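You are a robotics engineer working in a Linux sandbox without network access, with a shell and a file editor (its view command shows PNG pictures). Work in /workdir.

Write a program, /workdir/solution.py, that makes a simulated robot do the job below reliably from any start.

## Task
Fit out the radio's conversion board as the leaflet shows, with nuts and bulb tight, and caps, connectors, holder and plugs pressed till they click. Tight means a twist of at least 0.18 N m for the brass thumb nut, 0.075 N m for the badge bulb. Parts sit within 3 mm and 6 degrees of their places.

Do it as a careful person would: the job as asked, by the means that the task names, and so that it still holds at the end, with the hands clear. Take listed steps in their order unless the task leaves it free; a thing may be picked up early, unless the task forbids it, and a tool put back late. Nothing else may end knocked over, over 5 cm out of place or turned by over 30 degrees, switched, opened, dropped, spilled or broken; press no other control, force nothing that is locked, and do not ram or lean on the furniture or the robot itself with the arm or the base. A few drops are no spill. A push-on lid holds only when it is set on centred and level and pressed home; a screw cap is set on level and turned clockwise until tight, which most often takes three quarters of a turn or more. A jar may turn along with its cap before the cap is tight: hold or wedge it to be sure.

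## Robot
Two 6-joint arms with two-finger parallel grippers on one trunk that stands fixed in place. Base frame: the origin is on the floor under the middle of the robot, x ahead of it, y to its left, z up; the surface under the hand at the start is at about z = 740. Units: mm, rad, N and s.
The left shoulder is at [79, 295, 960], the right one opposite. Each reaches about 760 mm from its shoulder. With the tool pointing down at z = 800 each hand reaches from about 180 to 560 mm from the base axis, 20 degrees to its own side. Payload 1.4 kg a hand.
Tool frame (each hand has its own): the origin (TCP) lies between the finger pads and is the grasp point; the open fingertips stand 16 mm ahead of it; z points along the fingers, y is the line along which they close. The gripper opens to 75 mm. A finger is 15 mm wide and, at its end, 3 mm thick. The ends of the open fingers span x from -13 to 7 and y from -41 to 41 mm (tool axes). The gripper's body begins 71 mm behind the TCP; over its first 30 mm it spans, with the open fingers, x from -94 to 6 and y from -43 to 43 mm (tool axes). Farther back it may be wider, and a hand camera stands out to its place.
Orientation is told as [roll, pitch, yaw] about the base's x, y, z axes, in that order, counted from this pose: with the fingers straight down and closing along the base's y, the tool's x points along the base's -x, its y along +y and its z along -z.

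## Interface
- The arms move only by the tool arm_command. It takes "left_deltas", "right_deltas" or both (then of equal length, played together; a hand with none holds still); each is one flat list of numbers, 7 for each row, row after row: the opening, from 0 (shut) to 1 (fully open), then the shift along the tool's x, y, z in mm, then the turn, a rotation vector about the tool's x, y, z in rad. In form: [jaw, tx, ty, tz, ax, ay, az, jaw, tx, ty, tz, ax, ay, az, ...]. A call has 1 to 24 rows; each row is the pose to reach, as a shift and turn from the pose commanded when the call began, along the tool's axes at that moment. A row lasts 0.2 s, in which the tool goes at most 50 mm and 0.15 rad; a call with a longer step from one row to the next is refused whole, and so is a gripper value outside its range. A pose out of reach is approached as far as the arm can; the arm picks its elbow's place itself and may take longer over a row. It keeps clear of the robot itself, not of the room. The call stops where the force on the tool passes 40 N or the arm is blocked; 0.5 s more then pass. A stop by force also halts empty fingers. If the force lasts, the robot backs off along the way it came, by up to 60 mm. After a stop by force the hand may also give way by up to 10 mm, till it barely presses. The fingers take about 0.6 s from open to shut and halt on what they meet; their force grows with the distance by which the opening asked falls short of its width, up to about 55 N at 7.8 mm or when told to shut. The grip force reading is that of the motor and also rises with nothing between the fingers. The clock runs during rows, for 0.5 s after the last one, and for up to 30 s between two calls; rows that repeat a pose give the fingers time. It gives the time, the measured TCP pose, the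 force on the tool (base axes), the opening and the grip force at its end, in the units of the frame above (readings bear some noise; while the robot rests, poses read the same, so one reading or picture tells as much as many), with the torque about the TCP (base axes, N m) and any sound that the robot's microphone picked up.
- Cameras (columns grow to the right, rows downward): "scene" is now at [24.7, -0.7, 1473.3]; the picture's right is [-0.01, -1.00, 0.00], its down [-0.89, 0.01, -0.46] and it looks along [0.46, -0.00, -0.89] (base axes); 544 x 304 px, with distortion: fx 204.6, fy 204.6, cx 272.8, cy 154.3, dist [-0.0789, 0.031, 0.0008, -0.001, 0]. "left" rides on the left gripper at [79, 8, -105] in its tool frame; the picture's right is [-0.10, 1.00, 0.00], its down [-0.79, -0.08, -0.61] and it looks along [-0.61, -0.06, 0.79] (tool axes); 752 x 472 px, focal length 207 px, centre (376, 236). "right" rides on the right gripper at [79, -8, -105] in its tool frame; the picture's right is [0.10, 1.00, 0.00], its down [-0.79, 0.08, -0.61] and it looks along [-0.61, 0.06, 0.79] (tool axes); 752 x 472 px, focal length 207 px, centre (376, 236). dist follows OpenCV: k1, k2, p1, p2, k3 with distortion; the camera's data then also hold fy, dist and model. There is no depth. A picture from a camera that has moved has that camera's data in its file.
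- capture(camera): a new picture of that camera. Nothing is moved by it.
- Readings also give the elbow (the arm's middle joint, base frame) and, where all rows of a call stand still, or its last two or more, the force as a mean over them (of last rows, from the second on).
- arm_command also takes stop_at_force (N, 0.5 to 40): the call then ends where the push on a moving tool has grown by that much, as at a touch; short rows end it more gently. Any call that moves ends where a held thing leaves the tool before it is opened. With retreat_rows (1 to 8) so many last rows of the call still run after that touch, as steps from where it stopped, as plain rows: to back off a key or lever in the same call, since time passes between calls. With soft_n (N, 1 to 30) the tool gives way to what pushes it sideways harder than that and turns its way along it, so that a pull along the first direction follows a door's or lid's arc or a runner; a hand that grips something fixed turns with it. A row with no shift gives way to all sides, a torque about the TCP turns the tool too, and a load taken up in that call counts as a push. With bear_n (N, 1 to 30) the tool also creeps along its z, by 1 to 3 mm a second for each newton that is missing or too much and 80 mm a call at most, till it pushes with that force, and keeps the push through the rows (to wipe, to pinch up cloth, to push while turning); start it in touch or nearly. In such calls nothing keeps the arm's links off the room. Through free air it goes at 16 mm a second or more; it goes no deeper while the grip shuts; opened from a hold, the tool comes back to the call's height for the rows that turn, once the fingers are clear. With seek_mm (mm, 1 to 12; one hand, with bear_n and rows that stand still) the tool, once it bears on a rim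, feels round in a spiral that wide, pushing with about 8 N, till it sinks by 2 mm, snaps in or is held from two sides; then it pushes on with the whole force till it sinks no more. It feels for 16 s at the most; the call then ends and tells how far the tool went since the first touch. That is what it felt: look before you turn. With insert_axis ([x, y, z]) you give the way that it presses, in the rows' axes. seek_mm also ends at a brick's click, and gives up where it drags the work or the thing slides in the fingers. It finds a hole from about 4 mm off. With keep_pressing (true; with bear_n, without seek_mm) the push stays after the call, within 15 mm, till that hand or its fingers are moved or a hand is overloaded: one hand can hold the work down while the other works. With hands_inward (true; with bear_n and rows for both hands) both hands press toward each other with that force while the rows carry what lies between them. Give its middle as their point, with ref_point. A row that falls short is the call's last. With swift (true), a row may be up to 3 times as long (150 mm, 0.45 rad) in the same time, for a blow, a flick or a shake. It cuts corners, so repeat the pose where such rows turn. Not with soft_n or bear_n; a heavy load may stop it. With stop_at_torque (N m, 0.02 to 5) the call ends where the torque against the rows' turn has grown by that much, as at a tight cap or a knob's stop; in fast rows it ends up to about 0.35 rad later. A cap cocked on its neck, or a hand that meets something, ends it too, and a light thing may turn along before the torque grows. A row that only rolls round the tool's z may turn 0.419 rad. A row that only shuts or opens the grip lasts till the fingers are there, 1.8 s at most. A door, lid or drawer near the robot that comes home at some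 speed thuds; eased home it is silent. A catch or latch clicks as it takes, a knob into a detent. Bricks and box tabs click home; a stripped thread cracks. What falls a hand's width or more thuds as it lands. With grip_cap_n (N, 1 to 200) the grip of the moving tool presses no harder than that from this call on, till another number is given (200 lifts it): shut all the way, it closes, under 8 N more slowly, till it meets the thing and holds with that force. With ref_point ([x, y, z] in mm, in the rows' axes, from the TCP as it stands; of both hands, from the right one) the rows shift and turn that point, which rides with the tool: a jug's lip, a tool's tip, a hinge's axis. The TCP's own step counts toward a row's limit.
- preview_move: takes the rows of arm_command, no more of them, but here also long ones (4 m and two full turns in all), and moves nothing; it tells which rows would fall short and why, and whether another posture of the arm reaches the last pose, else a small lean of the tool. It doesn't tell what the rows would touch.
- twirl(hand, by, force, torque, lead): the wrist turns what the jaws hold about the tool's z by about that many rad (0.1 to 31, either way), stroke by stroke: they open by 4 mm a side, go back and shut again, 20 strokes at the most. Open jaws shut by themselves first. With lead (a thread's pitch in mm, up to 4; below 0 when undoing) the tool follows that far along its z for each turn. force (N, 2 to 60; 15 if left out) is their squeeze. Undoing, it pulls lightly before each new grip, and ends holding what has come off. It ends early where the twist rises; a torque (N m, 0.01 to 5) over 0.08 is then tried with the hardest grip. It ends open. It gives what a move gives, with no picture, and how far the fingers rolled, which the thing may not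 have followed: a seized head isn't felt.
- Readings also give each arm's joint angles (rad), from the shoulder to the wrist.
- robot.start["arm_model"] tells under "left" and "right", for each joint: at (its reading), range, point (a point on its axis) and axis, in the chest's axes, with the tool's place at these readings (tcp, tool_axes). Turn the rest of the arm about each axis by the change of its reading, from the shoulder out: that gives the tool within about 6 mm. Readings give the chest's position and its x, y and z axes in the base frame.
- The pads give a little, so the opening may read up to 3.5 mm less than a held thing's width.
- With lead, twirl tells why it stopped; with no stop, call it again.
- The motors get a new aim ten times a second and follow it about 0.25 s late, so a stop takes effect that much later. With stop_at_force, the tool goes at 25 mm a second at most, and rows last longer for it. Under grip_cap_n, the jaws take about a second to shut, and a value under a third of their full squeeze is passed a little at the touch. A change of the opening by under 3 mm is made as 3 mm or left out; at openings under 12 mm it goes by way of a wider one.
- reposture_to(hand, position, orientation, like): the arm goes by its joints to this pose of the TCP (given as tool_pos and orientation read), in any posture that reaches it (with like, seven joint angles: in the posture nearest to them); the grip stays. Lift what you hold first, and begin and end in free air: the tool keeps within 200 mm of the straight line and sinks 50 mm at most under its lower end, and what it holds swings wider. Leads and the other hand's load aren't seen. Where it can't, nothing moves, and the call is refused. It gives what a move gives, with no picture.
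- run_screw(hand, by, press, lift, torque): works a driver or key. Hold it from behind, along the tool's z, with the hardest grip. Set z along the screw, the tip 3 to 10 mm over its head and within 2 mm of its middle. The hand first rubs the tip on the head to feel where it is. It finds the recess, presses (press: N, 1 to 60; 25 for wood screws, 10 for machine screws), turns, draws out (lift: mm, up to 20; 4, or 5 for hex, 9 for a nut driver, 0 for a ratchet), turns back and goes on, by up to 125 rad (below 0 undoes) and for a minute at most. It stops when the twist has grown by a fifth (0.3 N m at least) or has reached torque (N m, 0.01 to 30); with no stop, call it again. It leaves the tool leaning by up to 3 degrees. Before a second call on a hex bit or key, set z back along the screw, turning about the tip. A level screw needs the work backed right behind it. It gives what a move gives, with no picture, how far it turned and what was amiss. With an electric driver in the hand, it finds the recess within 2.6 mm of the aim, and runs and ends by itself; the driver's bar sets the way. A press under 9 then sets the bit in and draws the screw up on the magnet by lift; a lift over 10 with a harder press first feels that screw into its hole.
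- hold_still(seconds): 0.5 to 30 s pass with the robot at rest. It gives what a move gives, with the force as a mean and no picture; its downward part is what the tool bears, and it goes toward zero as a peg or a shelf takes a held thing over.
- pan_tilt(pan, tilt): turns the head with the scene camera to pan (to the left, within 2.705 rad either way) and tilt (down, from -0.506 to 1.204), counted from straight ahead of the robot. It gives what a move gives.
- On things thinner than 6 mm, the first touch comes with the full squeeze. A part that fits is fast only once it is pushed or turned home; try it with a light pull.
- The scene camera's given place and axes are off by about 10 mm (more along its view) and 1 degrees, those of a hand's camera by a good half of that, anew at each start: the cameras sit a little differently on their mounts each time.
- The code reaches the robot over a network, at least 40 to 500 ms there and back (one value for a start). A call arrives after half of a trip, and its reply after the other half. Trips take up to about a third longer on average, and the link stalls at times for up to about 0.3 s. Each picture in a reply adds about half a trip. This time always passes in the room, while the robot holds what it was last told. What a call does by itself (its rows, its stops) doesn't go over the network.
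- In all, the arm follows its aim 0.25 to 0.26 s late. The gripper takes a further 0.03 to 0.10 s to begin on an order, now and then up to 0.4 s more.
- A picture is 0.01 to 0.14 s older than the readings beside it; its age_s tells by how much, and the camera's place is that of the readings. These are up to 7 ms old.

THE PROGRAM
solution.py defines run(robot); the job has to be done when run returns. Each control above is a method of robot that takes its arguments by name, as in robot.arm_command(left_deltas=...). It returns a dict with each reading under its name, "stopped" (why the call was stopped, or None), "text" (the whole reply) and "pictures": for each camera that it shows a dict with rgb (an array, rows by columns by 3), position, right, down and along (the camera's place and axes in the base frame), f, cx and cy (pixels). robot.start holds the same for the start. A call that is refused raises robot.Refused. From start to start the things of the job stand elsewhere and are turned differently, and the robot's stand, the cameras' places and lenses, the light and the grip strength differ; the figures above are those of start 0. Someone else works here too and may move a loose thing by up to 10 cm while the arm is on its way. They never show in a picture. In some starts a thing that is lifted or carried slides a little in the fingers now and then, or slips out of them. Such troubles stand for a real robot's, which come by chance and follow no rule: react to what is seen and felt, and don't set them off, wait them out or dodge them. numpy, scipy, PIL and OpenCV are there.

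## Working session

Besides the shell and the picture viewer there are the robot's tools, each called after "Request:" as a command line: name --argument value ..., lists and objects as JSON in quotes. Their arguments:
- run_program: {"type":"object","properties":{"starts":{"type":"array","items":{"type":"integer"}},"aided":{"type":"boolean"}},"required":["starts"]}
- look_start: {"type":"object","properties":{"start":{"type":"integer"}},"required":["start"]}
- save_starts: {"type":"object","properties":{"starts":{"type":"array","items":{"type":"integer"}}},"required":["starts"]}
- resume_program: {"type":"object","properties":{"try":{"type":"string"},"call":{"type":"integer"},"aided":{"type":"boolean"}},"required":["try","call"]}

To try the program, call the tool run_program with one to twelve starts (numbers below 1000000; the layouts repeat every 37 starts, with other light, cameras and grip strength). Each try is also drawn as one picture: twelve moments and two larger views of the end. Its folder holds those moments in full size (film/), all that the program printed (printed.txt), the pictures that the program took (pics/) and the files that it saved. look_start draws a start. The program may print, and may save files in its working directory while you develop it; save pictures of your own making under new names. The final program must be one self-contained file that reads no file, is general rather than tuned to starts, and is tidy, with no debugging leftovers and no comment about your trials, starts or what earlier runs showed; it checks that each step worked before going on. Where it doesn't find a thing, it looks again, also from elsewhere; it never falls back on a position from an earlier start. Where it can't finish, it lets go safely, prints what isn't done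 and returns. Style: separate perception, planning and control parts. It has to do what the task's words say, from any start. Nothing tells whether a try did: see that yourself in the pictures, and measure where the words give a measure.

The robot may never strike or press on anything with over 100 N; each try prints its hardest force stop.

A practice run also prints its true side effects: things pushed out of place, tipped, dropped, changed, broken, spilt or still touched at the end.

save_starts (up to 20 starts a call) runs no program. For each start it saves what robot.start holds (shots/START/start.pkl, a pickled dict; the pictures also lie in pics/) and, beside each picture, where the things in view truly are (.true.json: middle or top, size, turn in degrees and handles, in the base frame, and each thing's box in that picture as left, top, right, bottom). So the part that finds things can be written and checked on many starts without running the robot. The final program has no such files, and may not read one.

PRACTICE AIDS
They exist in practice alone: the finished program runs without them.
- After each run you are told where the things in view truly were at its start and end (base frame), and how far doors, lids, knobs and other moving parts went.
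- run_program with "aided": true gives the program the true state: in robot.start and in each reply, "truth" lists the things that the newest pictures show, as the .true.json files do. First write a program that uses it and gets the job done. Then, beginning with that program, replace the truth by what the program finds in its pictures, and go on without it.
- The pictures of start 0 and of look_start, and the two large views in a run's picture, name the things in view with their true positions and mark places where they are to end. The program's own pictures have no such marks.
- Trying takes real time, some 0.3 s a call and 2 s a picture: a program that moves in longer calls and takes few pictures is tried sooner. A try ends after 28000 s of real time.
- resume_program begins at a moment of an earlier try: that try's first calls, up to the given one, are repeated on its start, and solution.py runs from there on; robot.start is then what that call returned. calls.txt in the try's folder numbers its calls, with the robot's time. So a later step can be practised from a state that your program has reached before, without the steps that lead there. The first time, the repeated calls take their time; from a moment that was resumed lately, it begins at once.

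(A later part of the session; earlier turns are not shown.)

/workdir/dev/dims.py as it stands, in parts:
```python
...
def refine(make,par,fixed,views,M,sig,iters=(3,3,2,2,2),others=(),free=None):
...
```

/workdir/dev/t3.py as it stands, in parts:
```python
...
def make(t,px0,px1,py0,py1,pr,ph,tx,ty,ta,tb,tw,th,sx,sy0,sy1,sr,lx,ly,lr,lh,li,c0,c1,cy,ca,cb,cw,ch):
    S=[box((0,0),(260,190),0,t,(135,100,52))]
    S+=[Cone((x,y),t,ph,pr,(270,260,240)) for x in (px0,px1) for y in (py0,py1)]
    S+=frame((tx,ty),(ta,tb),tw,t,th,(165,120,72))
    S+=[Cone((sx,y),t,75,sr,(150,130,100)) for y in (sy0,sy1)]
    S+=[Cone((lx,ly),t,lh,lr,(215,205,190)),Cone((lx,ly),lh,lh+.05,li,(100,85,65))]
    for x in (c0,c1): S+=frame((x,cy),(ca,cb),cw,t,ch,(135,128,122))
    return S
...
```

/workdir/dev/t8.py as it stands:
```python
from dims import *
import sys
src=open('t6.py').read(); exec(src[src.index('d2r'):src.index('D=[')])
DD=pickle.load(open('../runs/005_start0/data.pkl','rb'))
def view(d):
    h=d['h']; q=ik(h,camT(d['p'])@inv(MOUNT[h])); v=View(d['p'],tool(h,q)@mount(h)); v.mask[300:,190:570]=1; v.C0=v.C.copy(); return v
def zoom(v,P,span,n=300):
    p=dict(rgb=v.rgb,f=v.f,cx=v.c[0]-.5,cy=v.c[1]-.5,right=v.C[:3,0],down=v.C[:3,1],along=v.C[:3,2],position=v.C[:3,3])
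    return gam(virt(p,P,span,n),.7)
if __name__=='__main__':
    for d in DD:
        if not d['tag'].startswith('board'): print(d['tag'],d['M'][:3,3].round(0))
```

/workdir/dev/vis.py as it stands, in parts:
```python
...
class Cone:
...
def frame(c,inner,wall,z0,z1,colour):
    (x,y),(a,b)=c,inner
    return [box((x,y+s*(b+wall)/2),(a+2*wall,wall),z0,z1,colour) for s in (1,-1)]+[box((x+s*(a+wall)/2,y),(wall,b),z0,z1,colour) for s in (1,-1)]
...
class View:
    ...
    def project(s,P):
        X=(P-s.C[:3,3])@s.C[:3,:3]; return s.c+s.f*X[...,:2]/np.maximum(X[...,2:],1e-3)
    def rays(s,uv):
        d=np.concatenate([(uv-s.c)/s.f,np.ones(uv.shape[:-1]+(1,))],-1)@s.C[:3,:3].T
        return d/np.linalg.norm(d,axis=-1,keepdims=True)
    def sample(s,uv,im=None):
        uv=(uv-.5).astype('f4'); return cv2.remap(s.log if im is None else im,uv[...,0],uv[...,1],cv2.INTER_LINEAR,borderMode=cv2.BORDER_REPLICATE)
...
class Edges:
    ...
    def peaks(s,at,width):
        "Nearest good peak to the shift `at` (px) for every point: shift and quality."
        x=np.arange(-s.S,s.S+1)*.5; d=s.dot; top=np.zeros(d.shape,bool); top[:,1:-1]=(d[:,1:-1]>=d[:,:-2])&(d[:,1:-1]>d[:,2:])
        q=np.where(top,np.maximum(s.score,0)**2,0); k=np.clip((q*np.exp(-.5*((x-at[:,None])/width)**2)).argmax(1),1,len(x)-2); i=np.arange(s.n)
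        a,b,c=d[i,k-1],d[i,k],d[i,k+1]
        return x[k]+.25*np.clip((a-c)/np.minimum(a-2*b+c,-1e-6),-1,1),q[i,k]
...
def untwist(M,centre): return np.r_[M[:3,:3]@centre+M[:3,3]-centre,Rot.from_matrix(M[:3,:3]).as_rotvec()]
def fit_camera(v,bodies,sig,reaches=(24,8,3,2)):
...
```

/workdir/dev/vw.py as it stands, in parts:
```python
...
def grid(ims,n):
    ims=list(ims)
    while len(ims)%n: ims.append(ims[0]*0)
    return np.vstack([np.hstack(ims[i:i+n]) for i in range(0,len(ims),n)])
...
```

View /workdir/v/a.png

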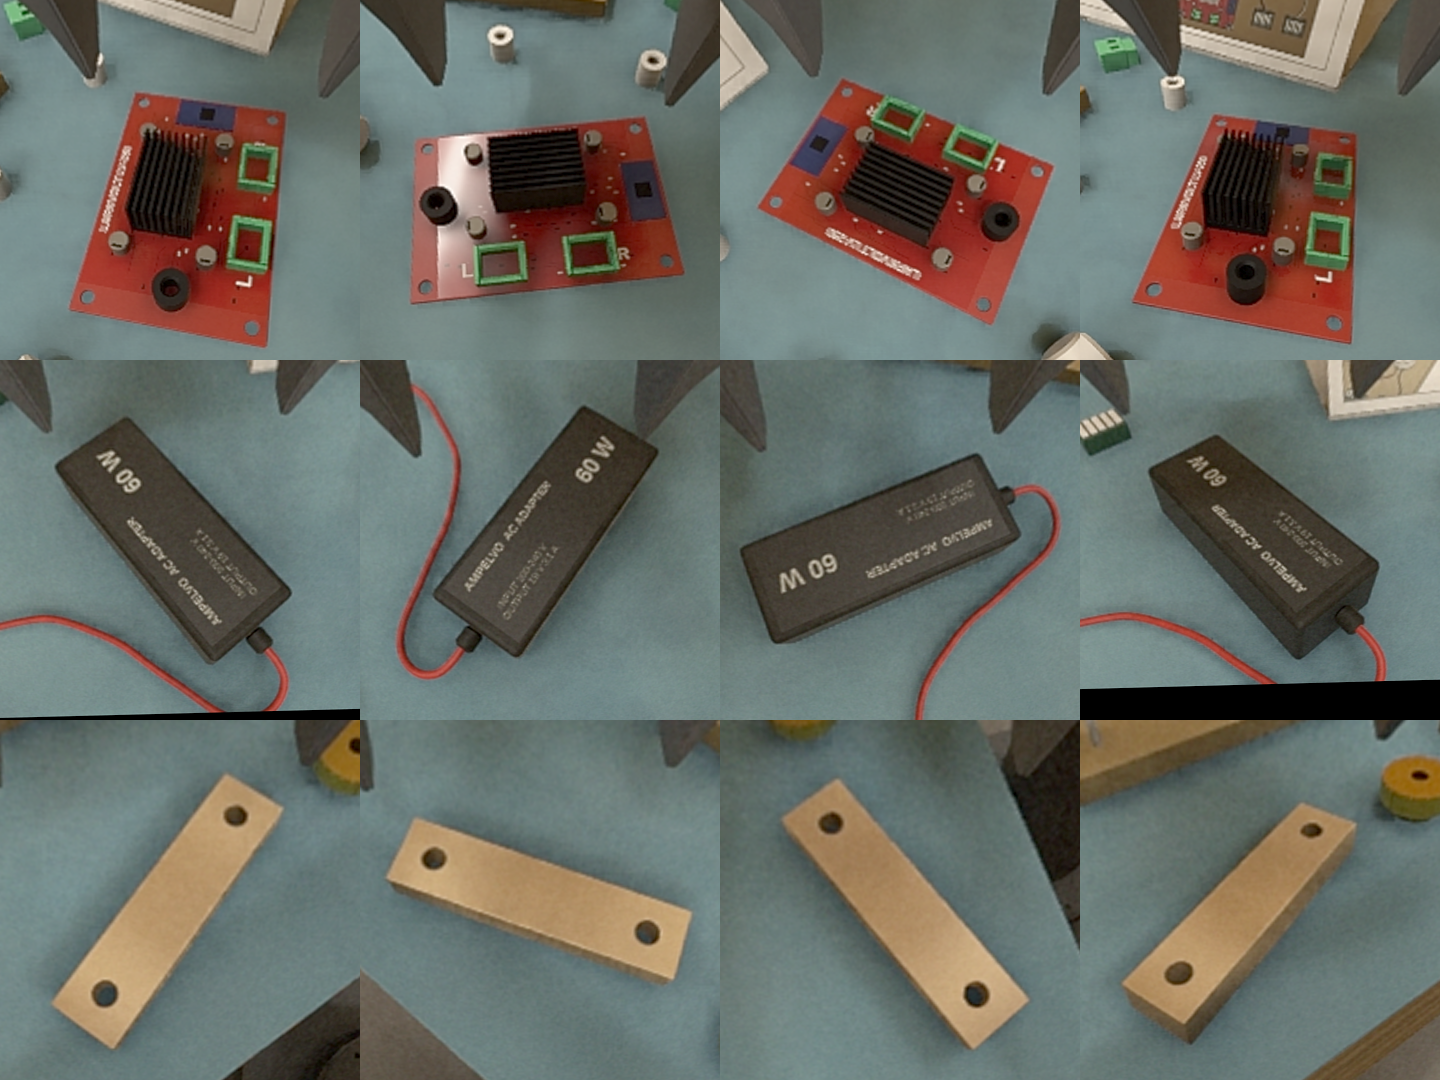

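View /workdir/v/b.png

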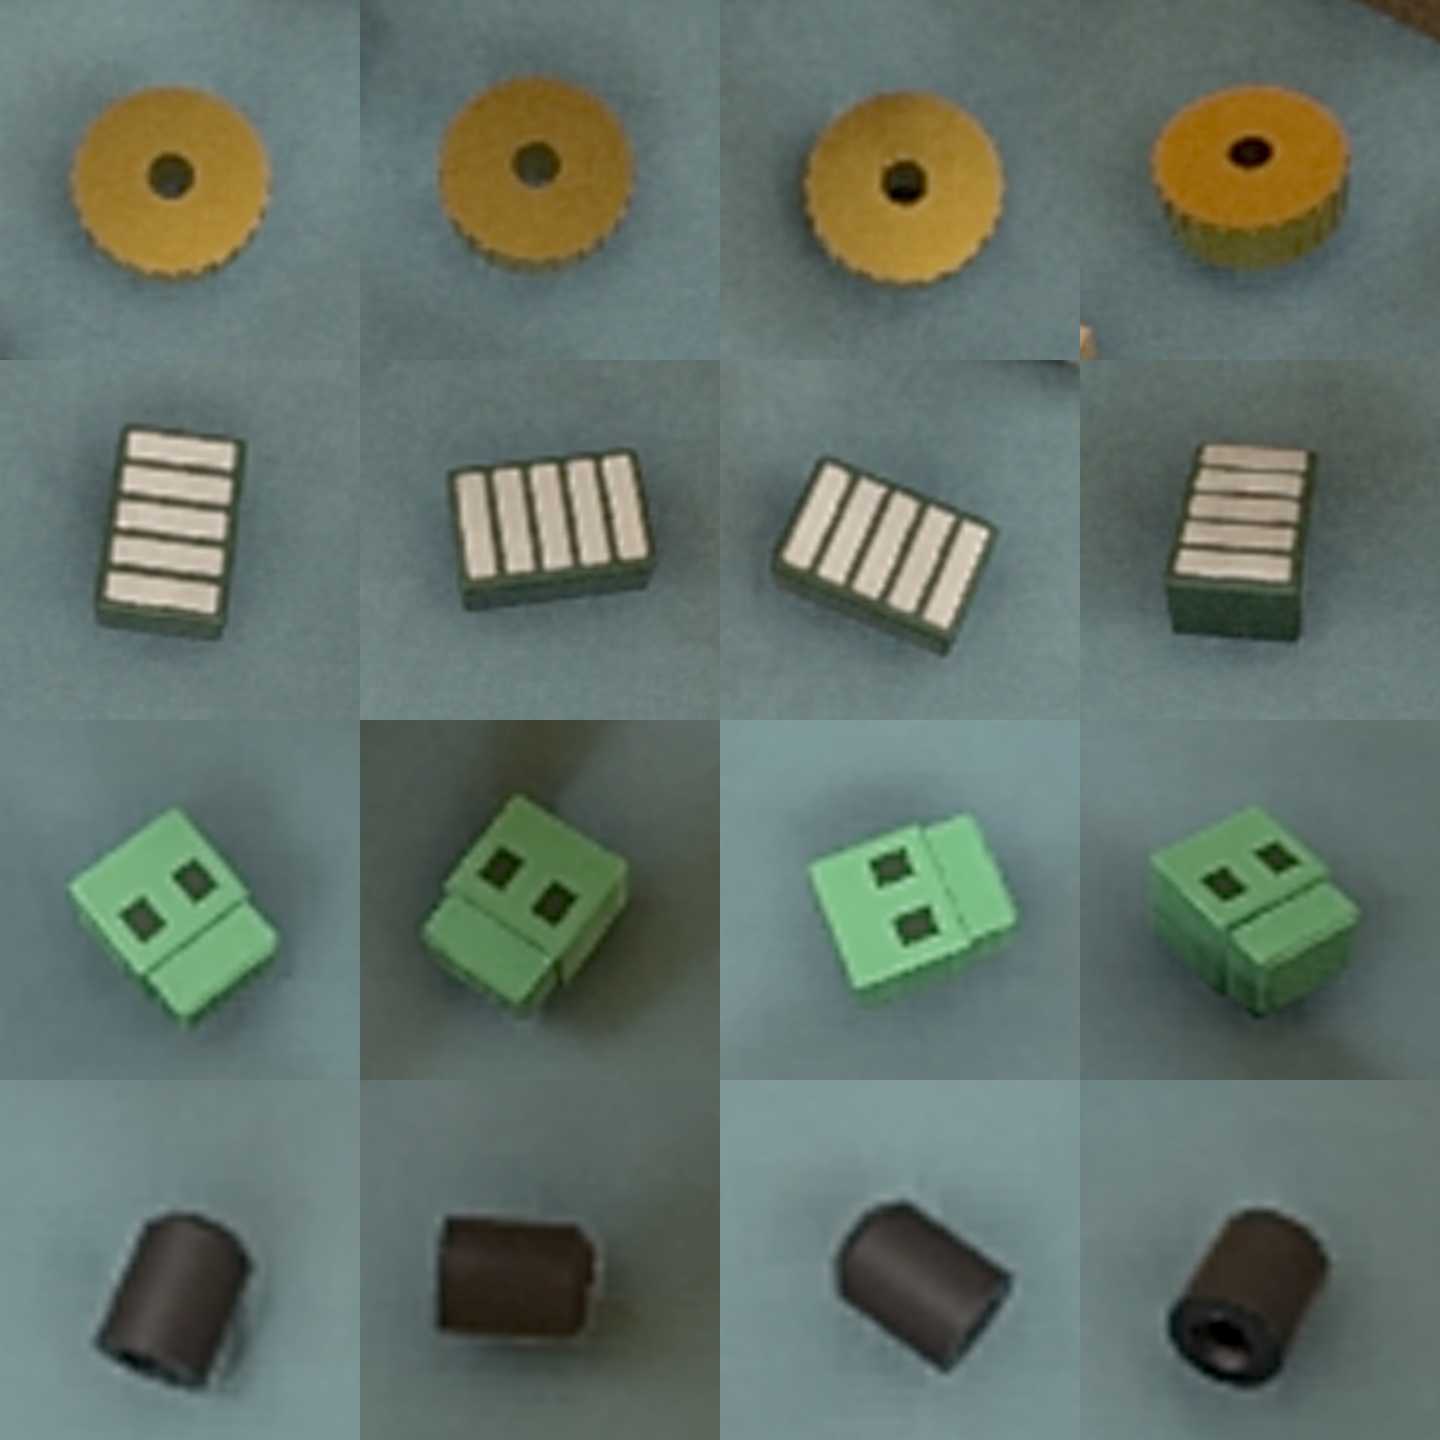

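View /workdir/v/c.png

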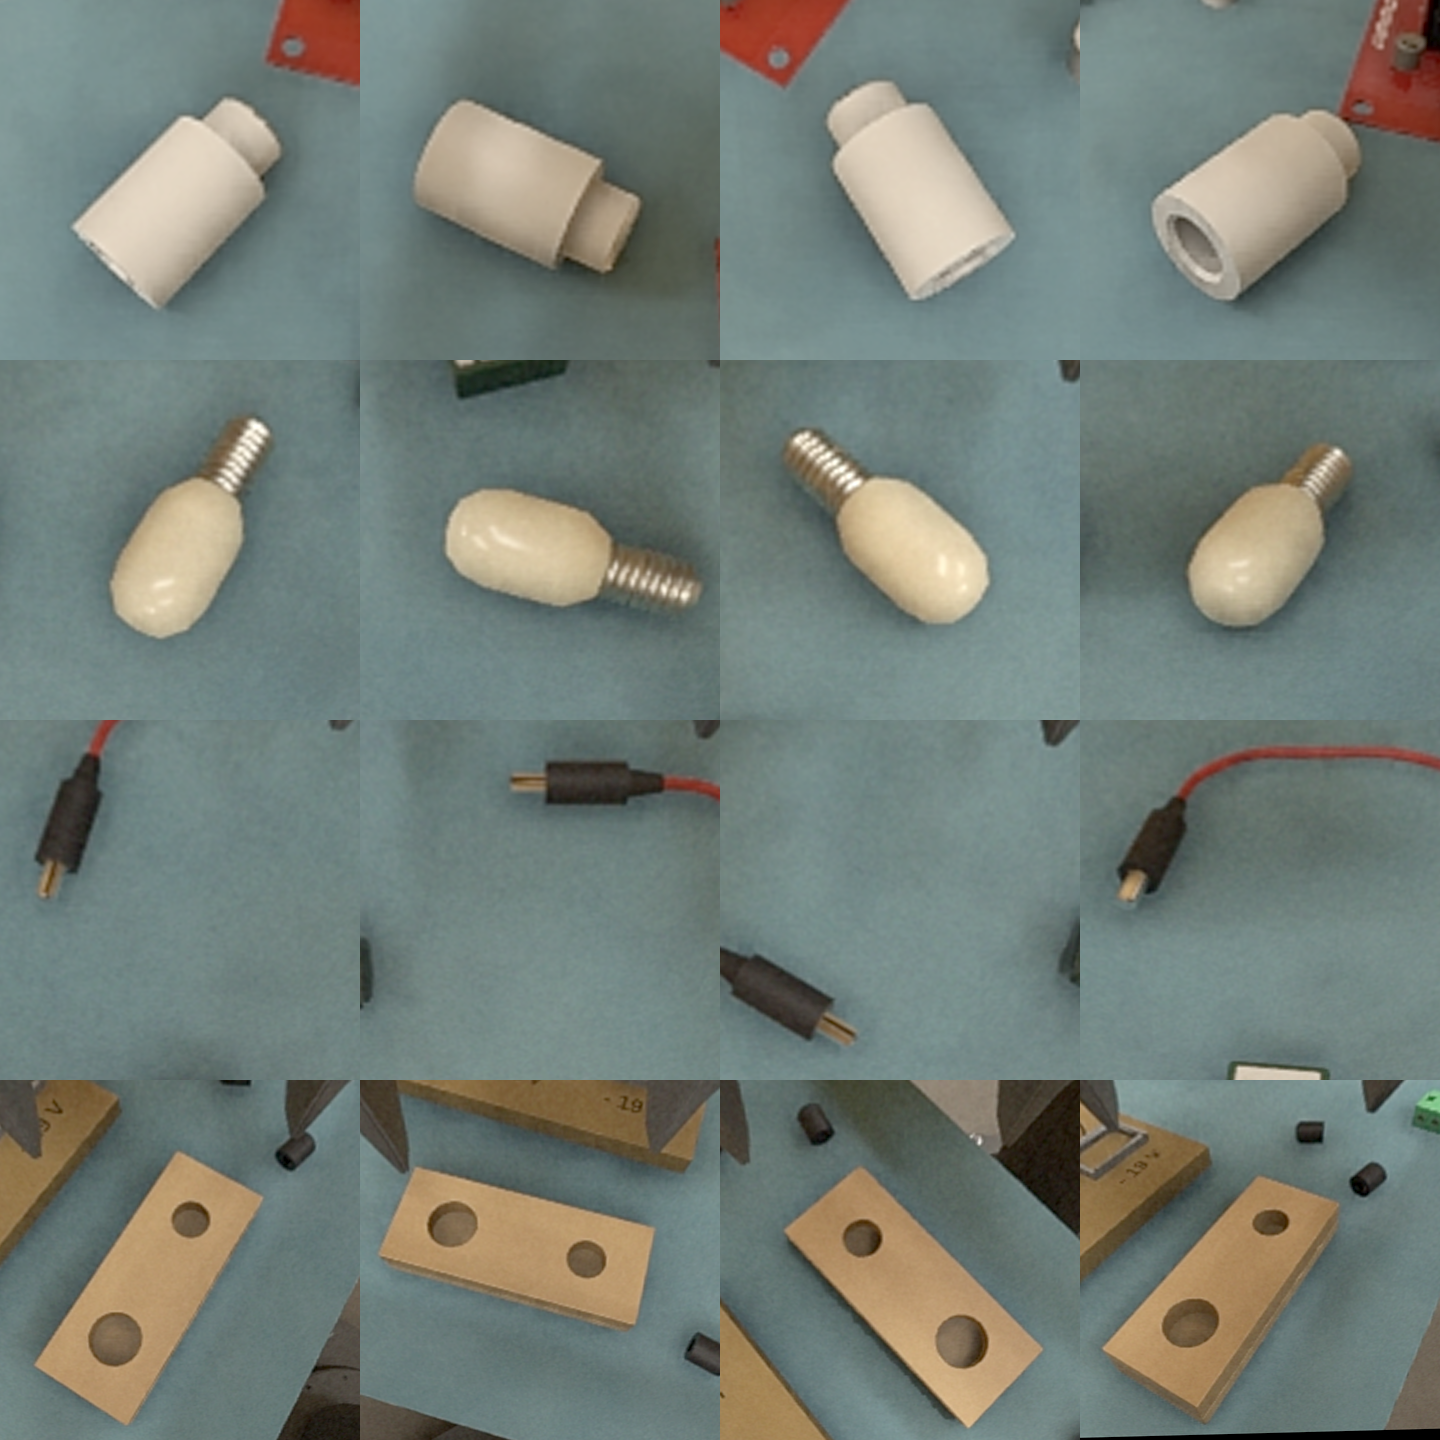

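```bash
cd /workdir/dev && export OMP_NUM_THREADS=1 OPENBLAS_NUM_THREADS=1 && cat > t10.py <<'E'
from t8 import *
def plane(v,M,z,xs,ys,s,step=10):
    X,Y=np.meshgrid(np.arange(*xs,1/s),np.arange(ys[1],ys[0],-1/s)); Pp=np.stack([X,Y,X*0+z],-1)@M[:3,:3].T+M[:3,3]
    im=gam(v.sample(v.project(Pp),v.rgb)[...,::-1],.6).copy()
    for x in range(-200,200,step):
        for y in range(-200,200,step): cv2.circle(im,(int((x-xs[0])*s),int((ys[1]-y)*s)),3 if x==y==0 else 1,(0,255,255),-1)
    return im
def views(t): return [view(d) for d in DD if d['tag'] in [f'{t}_{k}' for k in (0,1,2,3,'hi')]]
if __name__=='__main__':
    M=T(rz(np.radians(16)),[549,-167,740])
    cv2.imwrite('../v/a.png',grid([plane(v,M,2,(-65,65),(-45,45),5.5) for v in views('amp')],2))
E
python3 t10.py
```

```text
(no output)
```

View /workdir/v/a.png

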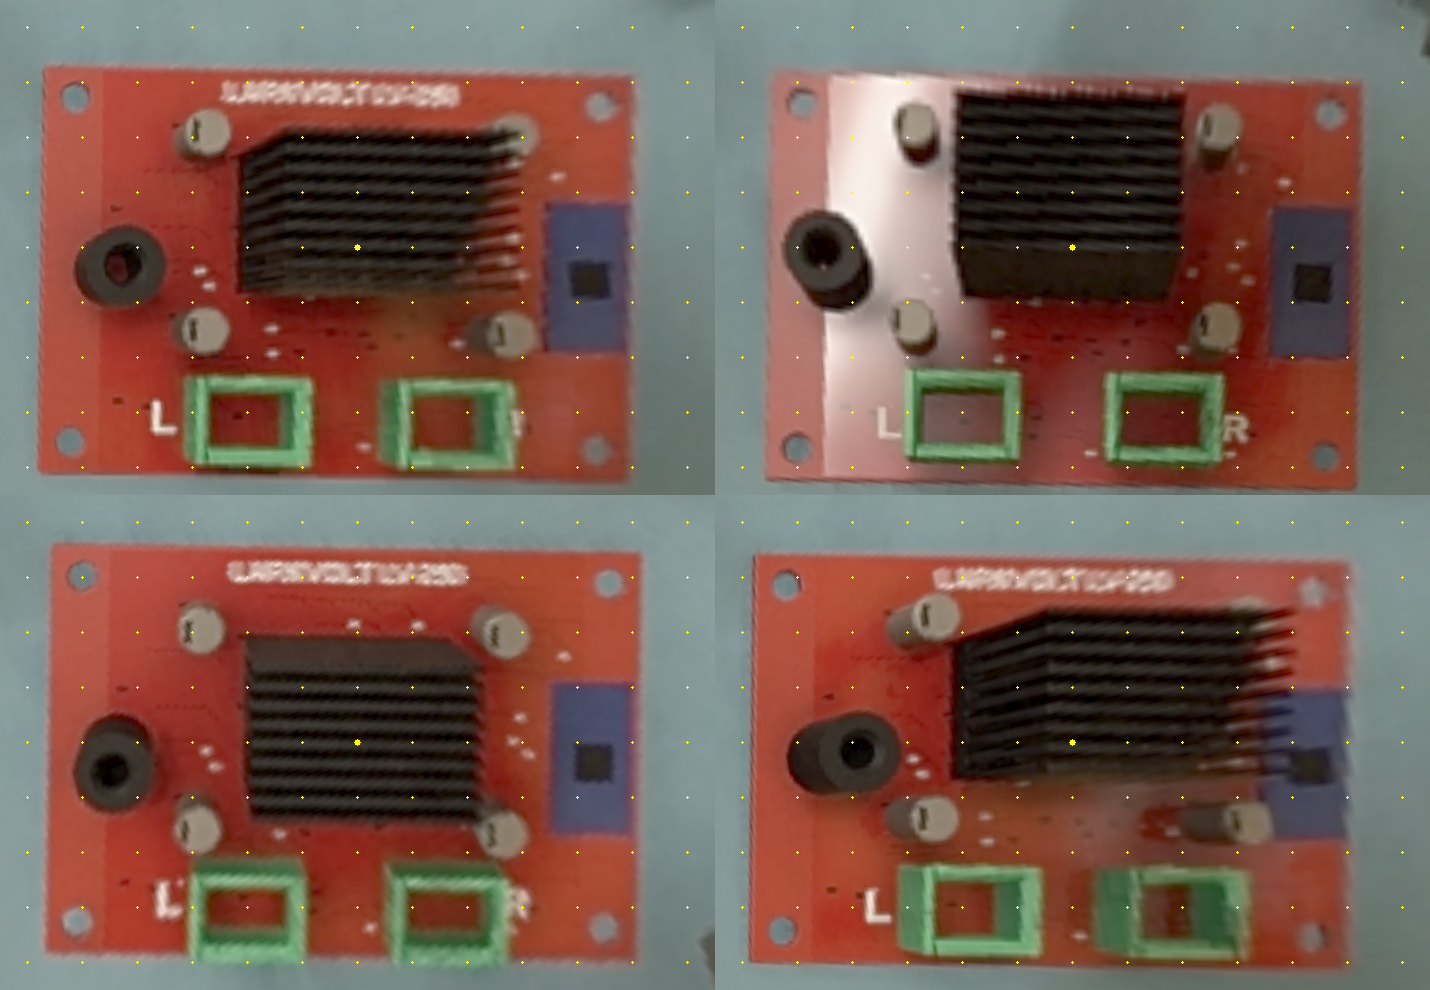

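```bash
cd /workdir/dev && export OMP_NUM_THREADS=1 OPENBLAS_NUM_THREADS=1 && cat > t11.py <<'E'
from t10 import *
def crop(v,e,P,span,n=360):
    c=v.project(np.array(P,float)); r=span/2*v.f/np.linalg.norm(v.C[:3,3]-P)*1.2; s=n/2/r
    A=np.array([[s,0,n/2-s*(c[0]-.5)],[0,s,n/2-s*(c[1]-.5)]]); im=cv2.warpAffine(gam(v.rgb[...,::-1]),A,(n,n),flags=cv2.INTER_CUBIC)
    if e.n:
        y,q=e.peaks(np.zeros(e.n),1.)
        for p,yy,qq in zip(e.uv,y,q): cv2.circle(im,tuple(np.round(((p-c)*s+n/2)*16).astype(int)),20,(0,255,0) if qq>.4 and abs(yy)<.8 else (0,0,255),-1,cv2.LINE_AA,4)
    return im[::-1,::-1]
def job(t,make,par,fixed,M,span,sig=(2,2,2,.005,.005,.005),reach=(8,4,2),free=None):
    V=views(t)
    for v in V: fit_camera(v,[(make(**par),M)],[4,4,3,.01,.01,.01],reach)
    M=refine(make,par,fixed,V,M,sig,(3,3,2,2,2),free=free)
    print(t,M[:3,3].round(1),[untwist(v.C@inv(v.C0),v.C[:3,3])[:3].round(1).tolist() for v in V])
    return [crop(v,Edges(v,[(make(**par),M)],0,2),M[:3,3],span) for v in V[-4:]]
def amp(t,hx,hy,hr,sx,sy,sa,sb,jx,jy,jr,jh,ji,k0,k1,ky,ka,kb,kw,kh,cx0,cx1,cy0,cy1,cr,ch,bx,by,ba,bb):
    S=[box((0,0),(110,76),0,t,(150,35,22))]+[Cone((a*hx,b*hy),t,t+.05,hr,MAT) for a in(1,-1) for b in (1,-1)]
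    S+=[box((sx,sy),(sa,sb),t,23,(16,14,12)),Cone((jx,jy),t,jh,jr,(32,28,25)),Cone((jx,jy),jh,jh+.05,ji,(8,6,6)),box((bx,by),(ba,bb),t,t+.5,(40,35,70))]
    for x in (k0,k1): S+=frame((x,ky),(ka,kb),kw,t,kh,(85,160,85))
    S+=[Cone((x,y),t,ch,cr,(125,110,90)) for x in (cx0,cx1) for y in (cy0,cy1)]
    return S
if __name__=='__main__':
    ims=job('amp',amp,dict(t=1.6,hx=49,hy=32,hr=2.7,sx=2,sy=10,sa=40,sb=26,jx=-39,jy=0,jr=7.5,jh=13,ji=3,k0=-17,k1=19,ky=-27,ka=16,kb=12,kw=2,kh=8.5,cx0=-26,cx1=29,cy0=-11,cy1=24,cr=4,ch=10,bx=46,by=0,ba=16,bb=28),['t'],T(rz(np.radians(15.5)),[546,-171,740]),130)
    def bar(hy,hr): return [box((0,0),(22,90),0,12,(195,145,90))]+[Cone((0,s*hy),12,12.05,hr,(60,50,35)) for s in (1,-1)]
    ims+=job('bar',bar,dict(hy=34,hr=3.5),[],T(rz(np.radians(-160)),[300,186,740]),110)
    def psu(L,W,c,gz,gr,gl): return [box((0,0),(L,W),0,32-c,(42,38,33)),box((0,0),(L-2*c,W-2*c),32-c,32,(42,38,33)),box((-L/2-gl/2,0),(gl,2*gr),gz-gr,gz+gr,(30,28,25))]
    ims+=job('psu',psu,dict(L=110,W=43,c=2,gz=16,gr=4,gl=9),[],T(rz(np.radians(31)),[545,313,740]),140)
    cv2.imwrite('../v/a.png',grid(ims,4))
E
python3 t11.py
```

```text
good 0.78 rms 0.25 hx=49.09(0.09), hy=31.94(0.09), hr=2.40(0.06), sx=0.25(0.09), sy=9.10(0.07), sa=37.67(0.14), sb=25.72(0.12), jx=-42.02(0.08), jy=0.19(0.08), jr=6.84(0.05), jh=13.15(0.20), ji=3.64(0.11), k0=-17.87(0.07), k1=18.28(0.10), ky=-26.97(0.05), ka=15.81(0.13), kb=10.73(0.11), kw=2.29(0.06), kh=8.54(0.14), cx0=-27.00(0.09), cx1=27.16(0.13), cy0=-10.97(0.08), cy1=24.36(0.09), cr=3.95(0.04), ch=9.69(0.17), bx=46.18(0.09), by=-0.03(0.11), ba=15.38(0.15), bb=28.50(0.20)
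amp [ 546. -171.  740.] [[-1.8, 0.2, 3.7], [-2.1, 0.2, 3.1], [-2.0, -0.2, 3.7], [-1.5, -1.0, 2.4]]
good 0.94 rms 0.22 hy=34.01(0.08), hr=3.65(0.05)
bar [300. 186. 740.] [[-0.8, -1.3, 1.7], [-0.4, -1.7, 2.9], [-0.1, -0.7, 3.2], [-0.8, -2.0, 2.9], [-0.9, -1.6, 2.6]]
good 0.75 rms 0.25 L=107.49(0.53), W=40.25(0.21), c=0.60(0.04), gz=17.94(0.32), gr=3.67(0.07), gl=9.01(0.12)
psu [545. 313. 740.] [[1.6, -1.8, 0.7], [-2.7, 0.0, -0.7], [-3.1, -1.8, -0.6], [-1.3, -0.7, 1.0]]
```

View /workdir/v/a.png

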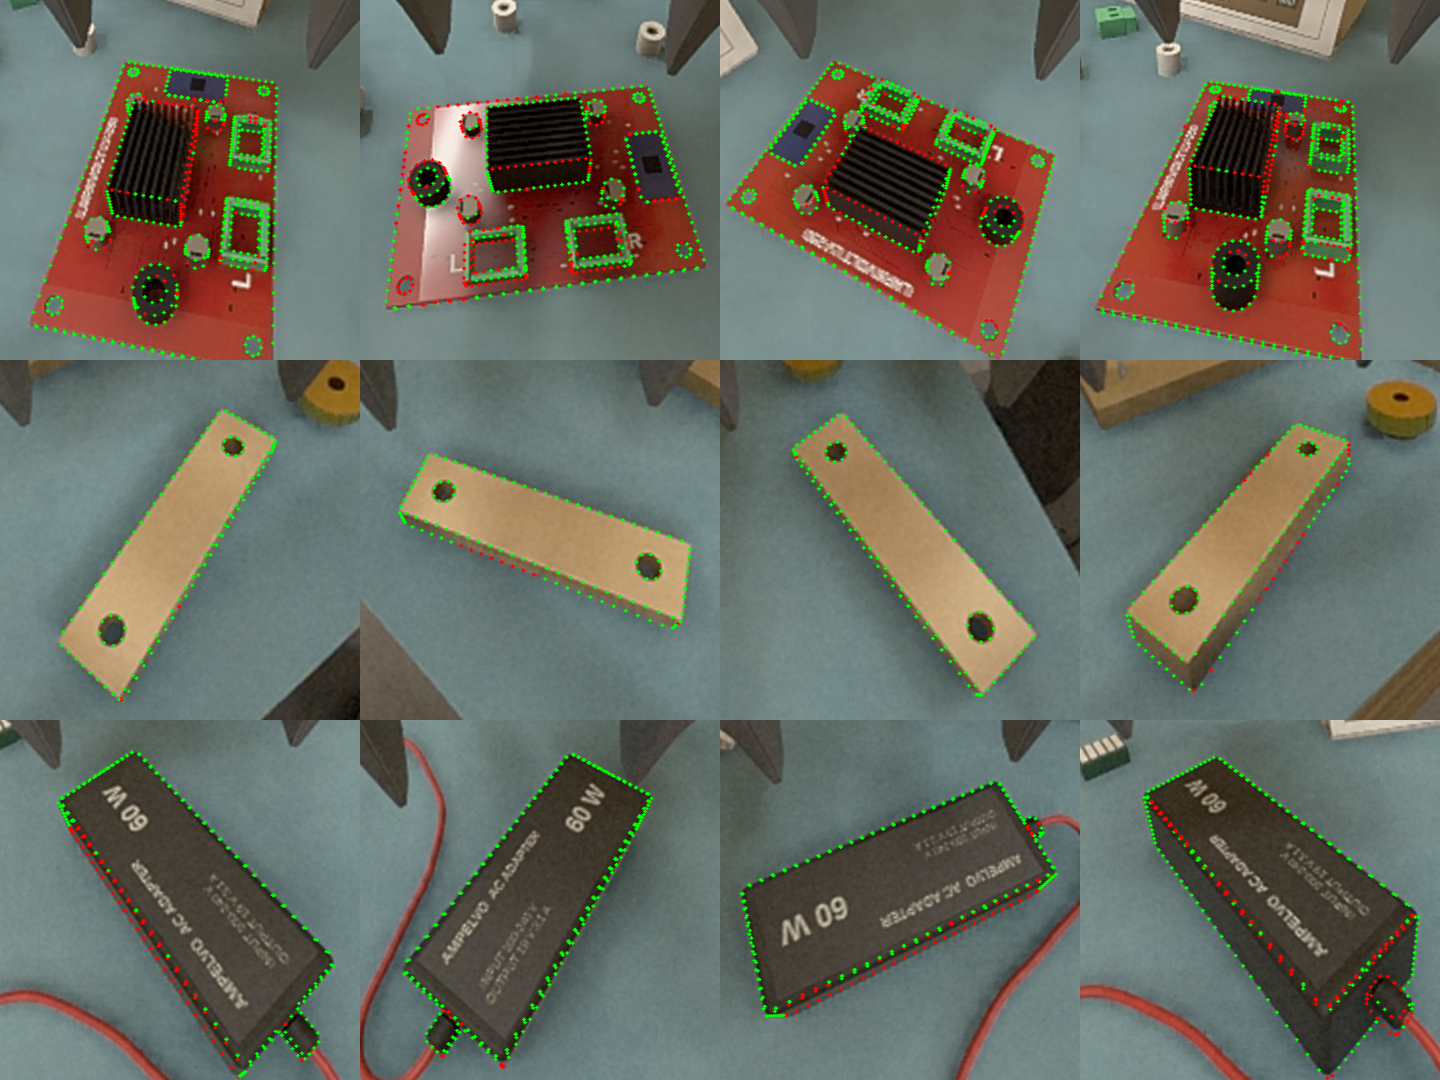

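```bash
cd /workdir/dev && export OMP_NUM_THREADS=1 OPENBLAS_NUM_THREADS=1 && cat > t12.py <<'E'
from t11 import *
import t10,t11
v0=t10.views
def views(t):
    V=v0(t)
    for v in V: v.C[2,3]+=3; v.C0=v.C.copy()
    return V
def hit(v,uv,z): d=v.rays(np.array(uv,float)); return v.C[:3,3]+d*(z-v.C[2,3])/d[2]
if __name__=='__main__':
    ims=[]
    for t,c,z in (('holder',(443,-150),13),('bulb',(380,345),10),('plug',(420,410),5.5),('stand',(315,0),20),('term',(288,-139),13),('cap',(341,-92),6)):
        v=views(t)[2 if t!='plug' else 1]; ims.append(plane(v,T(np.eye(3),[*c,740]),z,(-60,60),(-60,60),4))
    cv2.imwrite('../v/a.png',grid(ims,3))
E
python3 t12.py
```

```text
(no output)
```

View /workdir/v/a.png

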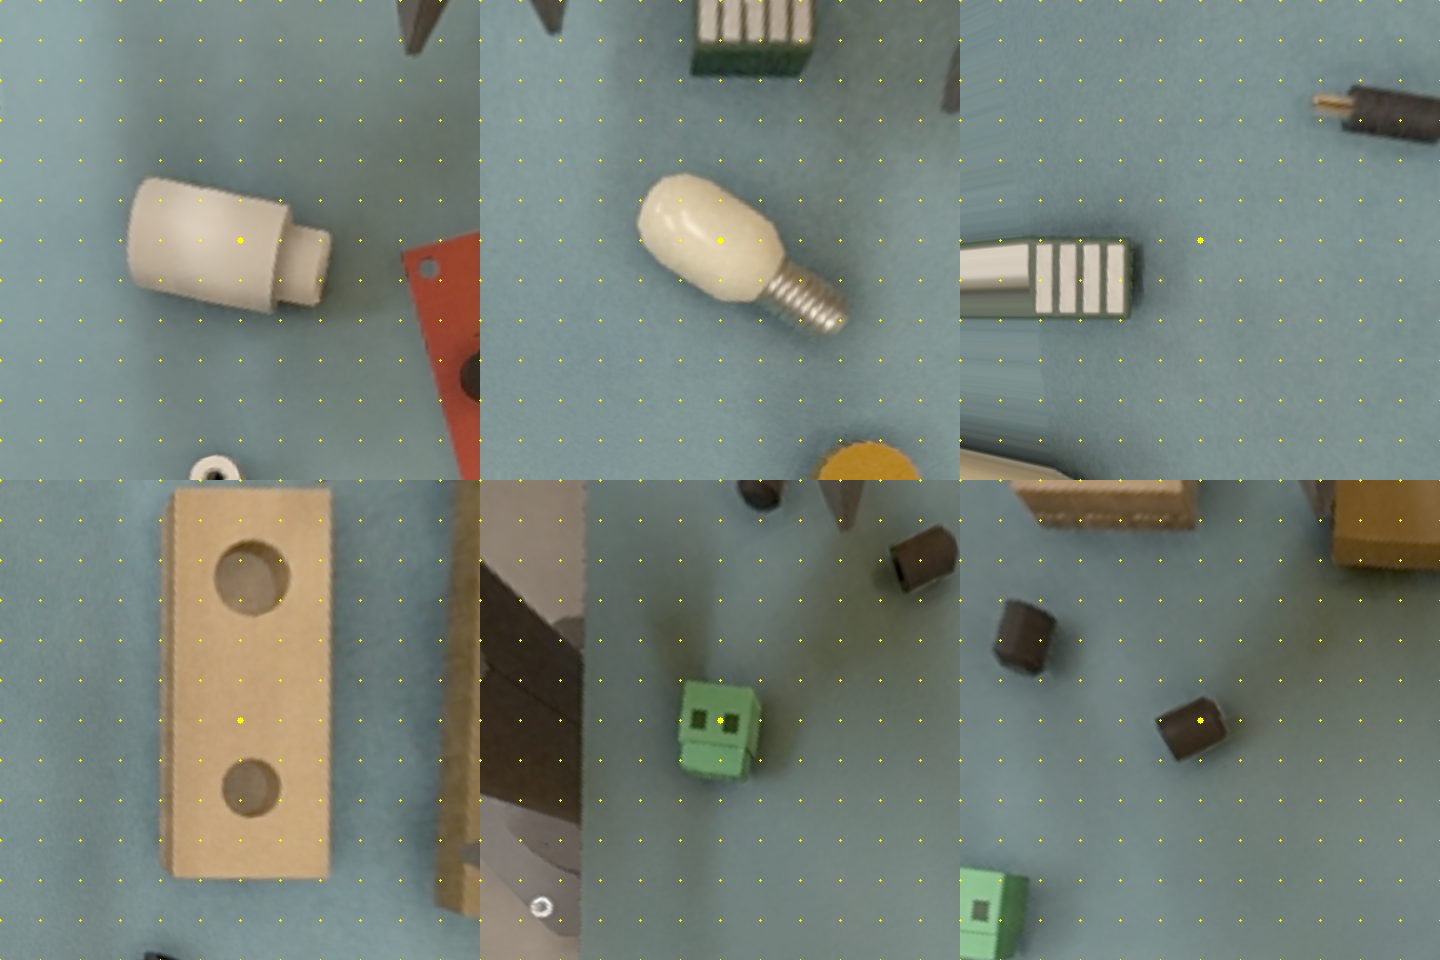

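```bash
cd /workdir/dev && export OMP_NUM_THREADS=1 OPENBLAS_NUM_THREADS=1 && cat > t13.py <<'E'
from t12 import *
t11.views=views
def lie(c,a,z,mid): R=rz(np.radians(a))@ry(np.pi/2); return T(R,np.array([*c,740+z])-R[:,2]*mid)
def lathe(pr,col): return [Cone((0,0),a[0],b[0],a[1],col,b[1]) for a,b in zip(pr,pr[1:]) if b[0]>a[0]]
sig=(1,1,.6,.003,.003,.003); fr=[2,2,.3,.03,.03,.05]; ims=[]
def J(t,make,par,fixed,M,span,**k):
    V=views(t)
    for v in V: fit_camera(v,[(make(**par),M)],[3,3,.6,.003,.003,.003],(8,4,2))
    M=refine(make,par,fixed,V,M,sig,(3,3,2,2,2),free=fr)
    print(t,M[:3,3].round(1),M[2,:3].round(3),[untwist(v.C@inv(v.C0),v.C[:3,3])[:3].round(1).tolist() for v in V])
    c=M[:3,3]+M[:3,2]*k.get('mid',7)
    ims.extend([crop(v,Edges(v,[(make(**par),M)],0,2),c,span,240) for v in V[-3:]])
W=(225,205,185)
def holder(r,R,l,L,ri): return lathe([(0,r),(l,r),(l,R),(L,R)],W)+[Cone((0,0),L,L+.05,ri,(140,125,110))]
J('holder',holder,dict(r=9,R=13,l=12,L=46,ri=7),[],lie((441,-152),168,13,23),70,mid=23)
def bulb(r,R,l,a,b,c,L,r1,r2,r3): return lathe([(0,r-1.5),(1.5,r),(l,r)],(140,120,95))+lathe([(l,r1),(a,R),(b,R),(c,r2),(L,r3)],(215,190,135))
J('bulb',bulb,dict(r=6,R=12,l=20,a=27,b=46,c=53,L=57,r1=6.5,r2=9,r3=3),[],lie((386,342),148,11.5,28),80,mid=28)
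def plug(r,R,l,a,L,r1,r2): return lathe([(0,r),(l,r)],(150,120,80))+lathe([(l,R),(a,R),(a,r1),(L,r2)],(38,35,33))
J('plug',plug,dict(r=2.7,R=5.5,l=9,a=30,L=39,r1=3.7,r2=2.5),[],lie((468,442),-8,5.5,20),60,mid=20)
def stand(L,Wd,H,y0,r0,y1,r1): return [box((0,0),(Wd,L),0,H,(195,145,90)),Cone((0,y0),H,H+.05,r0,(120,90,55)),Cone((0,y1),H,H+.05,r1,(120,90,55))]
J('stand',stand,dict(L=98,Wd=39,H=20,y0=26,r0=9.5,y1=-26,r1=7.2),[],T(np.eye(3),[318,9,740]),120)
def term(a,b,l,ex,ez,ea,eb): return [box((0,0),(a,b),0,l,(95,175,95)),box((0,0),(17,13),l,22,(95,175,95))]+[box((s*ex,-6.5),(ea,.1),ez-eb/2,ez+eb/2,(35,50,25)) for s in (1,-1)]
R=rz(np.radians(-6))@rx(-np.pi/2)
J('term',term,dict(a=15.5,b=11.5,l=7,ex=4,ez=12.5,ea=4,eb=4.5),[],T(R,np.array([288,-139,746.5])-11*R[:,2]),36,mid=11)
def cap(R,a,r1,ri): return lathe([(0,R),(a,R),(15,r1)],(42,35,32))+[Cone((0,0),-.05,0,ri,(8,7,6))]
J('cap',cap,dict(R=6,a=13,r1=4,ri=2.5),[],lie((340,-93),25,6,7.5),30)
J('cap2',cap,dict(R=6,a=13,r1=4,ri=2.5),[],lie((442,-302),49,6,7.5),30)
def spacer(R,ri): return lathe([(0,R),(14,R)],W)+[Cone((0,0),14,14.05,ri,(90,85,75))]
J('spacer',spacer,dict(R=6,ri=2.3),[],T(np.eye(3),[439,-207,740]),30)
def nut(R,r,l,ri): return lathe([(0,r),(l,r),(l,R),(15,R)],(165,115,25))+[Cone((0,0),15,15.05,ri,(50,45,25))]
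J('nut',nut,dict(R=13,r=8,l=6,ri=3),[],T(np.eye(3),[308,108,740]),40)
def lever(H,p,a,b,y): return [box((0,0),(30,20),0,H,(35,60,35))]+[box((p*i,y),(a,b),H,14,W) for i in range(-2,3)]
J('lever',lever,dict(H=12.5,p=5.8,a=4.5,b=17,y=0),[],T(np.eye(3),[386,399,740]),45)
cv2.imwrite('../v/a.png',grid(ims,6))
E
python3 t13.py
```

```text
good 0.74 rms 0.27 r=9.21(0.11), R=13.27(0.06), l=10.64(0.18), L=45.12(0.19), ri=6.12(0.29)
holder [ 463.6 -156.8  752.9] [-1.    -0.     0.003] [[0.4, -0.4, 0.0], [1.1, 0.1, -0.2], [-0.3, 0.7, -0.2], [-0.3, -0.5, 0.2], [-0.9, 0.0, 0.2]]
good 0.43 rms 0.36 r=5.80(0.17), R=11.26(0.07), l=20.42(0.27), a=26.61(0.24), b=46.33(0.32), c=52.63(0.25), L=55.74(0.25), r1=6.93(0.25), r2=8.59(0.17), r3=3.25(0.29)
bulb [408.7 326.7 751. ] [-0.999 -0.     0.049] [[-0.2, -0.3, -0.0], [0.5, -0.1, 0.2], [-0.5, 1.3, 0.1], [-0.3, -0.8, -0.0], [0.5, 0.0, -0.0]]
good 0.74 rms 0.19 r=2.85(0.17), R=5.76(0.05), l=8.75(0.19), a=30.56(0.27), L=40.54(0.29), r1=4.18(0.18), r2=2.38(0.15)
plug [448.8 445.1 745.8] [-1.     0.     0.012] [[0.1, 0.0, 0.1], [0.3, 0.6, 0.1], [-0.0, -0.1, -0.1], [0.2, -0.5, 0.0], [-0.6, -0.0, -0.2]]
good 0.91 rms 0.21 L=99.58(0.36), Wd=39.98(0.17), H=16.97(0.57), y0=26.92(0.13), r0=9.75(0.05), y1=-26.86(0.13), r1=7.49(0.06)
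stand [319.8  10.5 739.6] [ 0.    -0.005  1.   ] [[0.2, 0.2, -0.3], [0.2, -0.7, 0.4], [0.4, 0.6, 0.2], [-0.4, -0.4, -0.1], [-0.4, 0.3, 0.1]]
good 0.78 rms 0.24 a=15.32(0.19), b=10.10(0.38), l=6.96(0.11), ex=4.06(0.05), ez=12.45(0.10), ea=4.05(0.10), eb=5.05(0.11)
term [ 285.1 -151.   746.6] [-0.016 -1.     0.023] [[0.4, -0.2, 0.0], [0.3, 0.3, 0.1], [-0.0, 0.4, 0.2], [-0.2, 0.1, -0.1], [-0.4, -0.6, -0.3]]
good 0.95 rms 0.22 R=5.79(0.06), a=13.08(0.12), r1=3.85(0.29), ri=2.60(0.25)
cap [332.2 -96.4 746.1] [-1.    -0.    -0.009] [[0.4, -0.2, 0.0], [0.2, 0.4, 0.1], [-0.1, 0.5, 0.2], [-0.1, -0.2, -0.1], [-0.4, -0.4, -0.2]]
good 0.93 rms 0.23 R=5.87(0.06), a=13.23(0.13), r1=4.11(0.29), ri=2.36(0.30)
cap2 [ 434.5 -311.2  746.4] [-1.     0.    -0.001] [[0.4, -0.5, 0.0], [0.6, -0.2, 0.1], [0.2, 0.3, 0.1], [-0.1, 0.2, 0.0], [-1.1, 0.2, -0.5]]
good 0.88 rms 0.26 R=6.10(0.05), ri=2.29(0.11)
spacer [ 437.2 -209.4  740. ] [0.015 0.008 1.   ] [[0.2, -0.2, 0.0], [0.5, 0.0, 0.0], [-0.1, 0.4, 0.0], [0.2, -0.4, 0.1], [-0.7, 0.2, -0.2]]
good 0.82 rms 0.29 R=12.92(0.06), r=7.69(0.41), l=6.97(0.30), ri=2.99(0.12)
nut [308.2 109.3 740. ] [-0.009  0.007  1.   ] [[0.2, 0.1, -0.0], [0.2, -0.4, -0.0], [0.3, 0.3, 0.2], [-0.4, -0.5, -0.0], [-0.2, 0.5, -0.1]]
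good 0.87 rms 0.18 H=11.96(0.18), p=5.67(0.02), a=4.32(0.05), b=16.34(0.09), y=-0.18(0.09)
lever [387.  401.3 739. ] [-0.004 -0.005  1.   ] [[-0.8, 0.5, 0.0], [3.5, 0.5, 0.2], [-0.7, -0.7, 0.3], [-0.4, 0.2, 0.2], [-1.6, -0.4, -0.4]]
```

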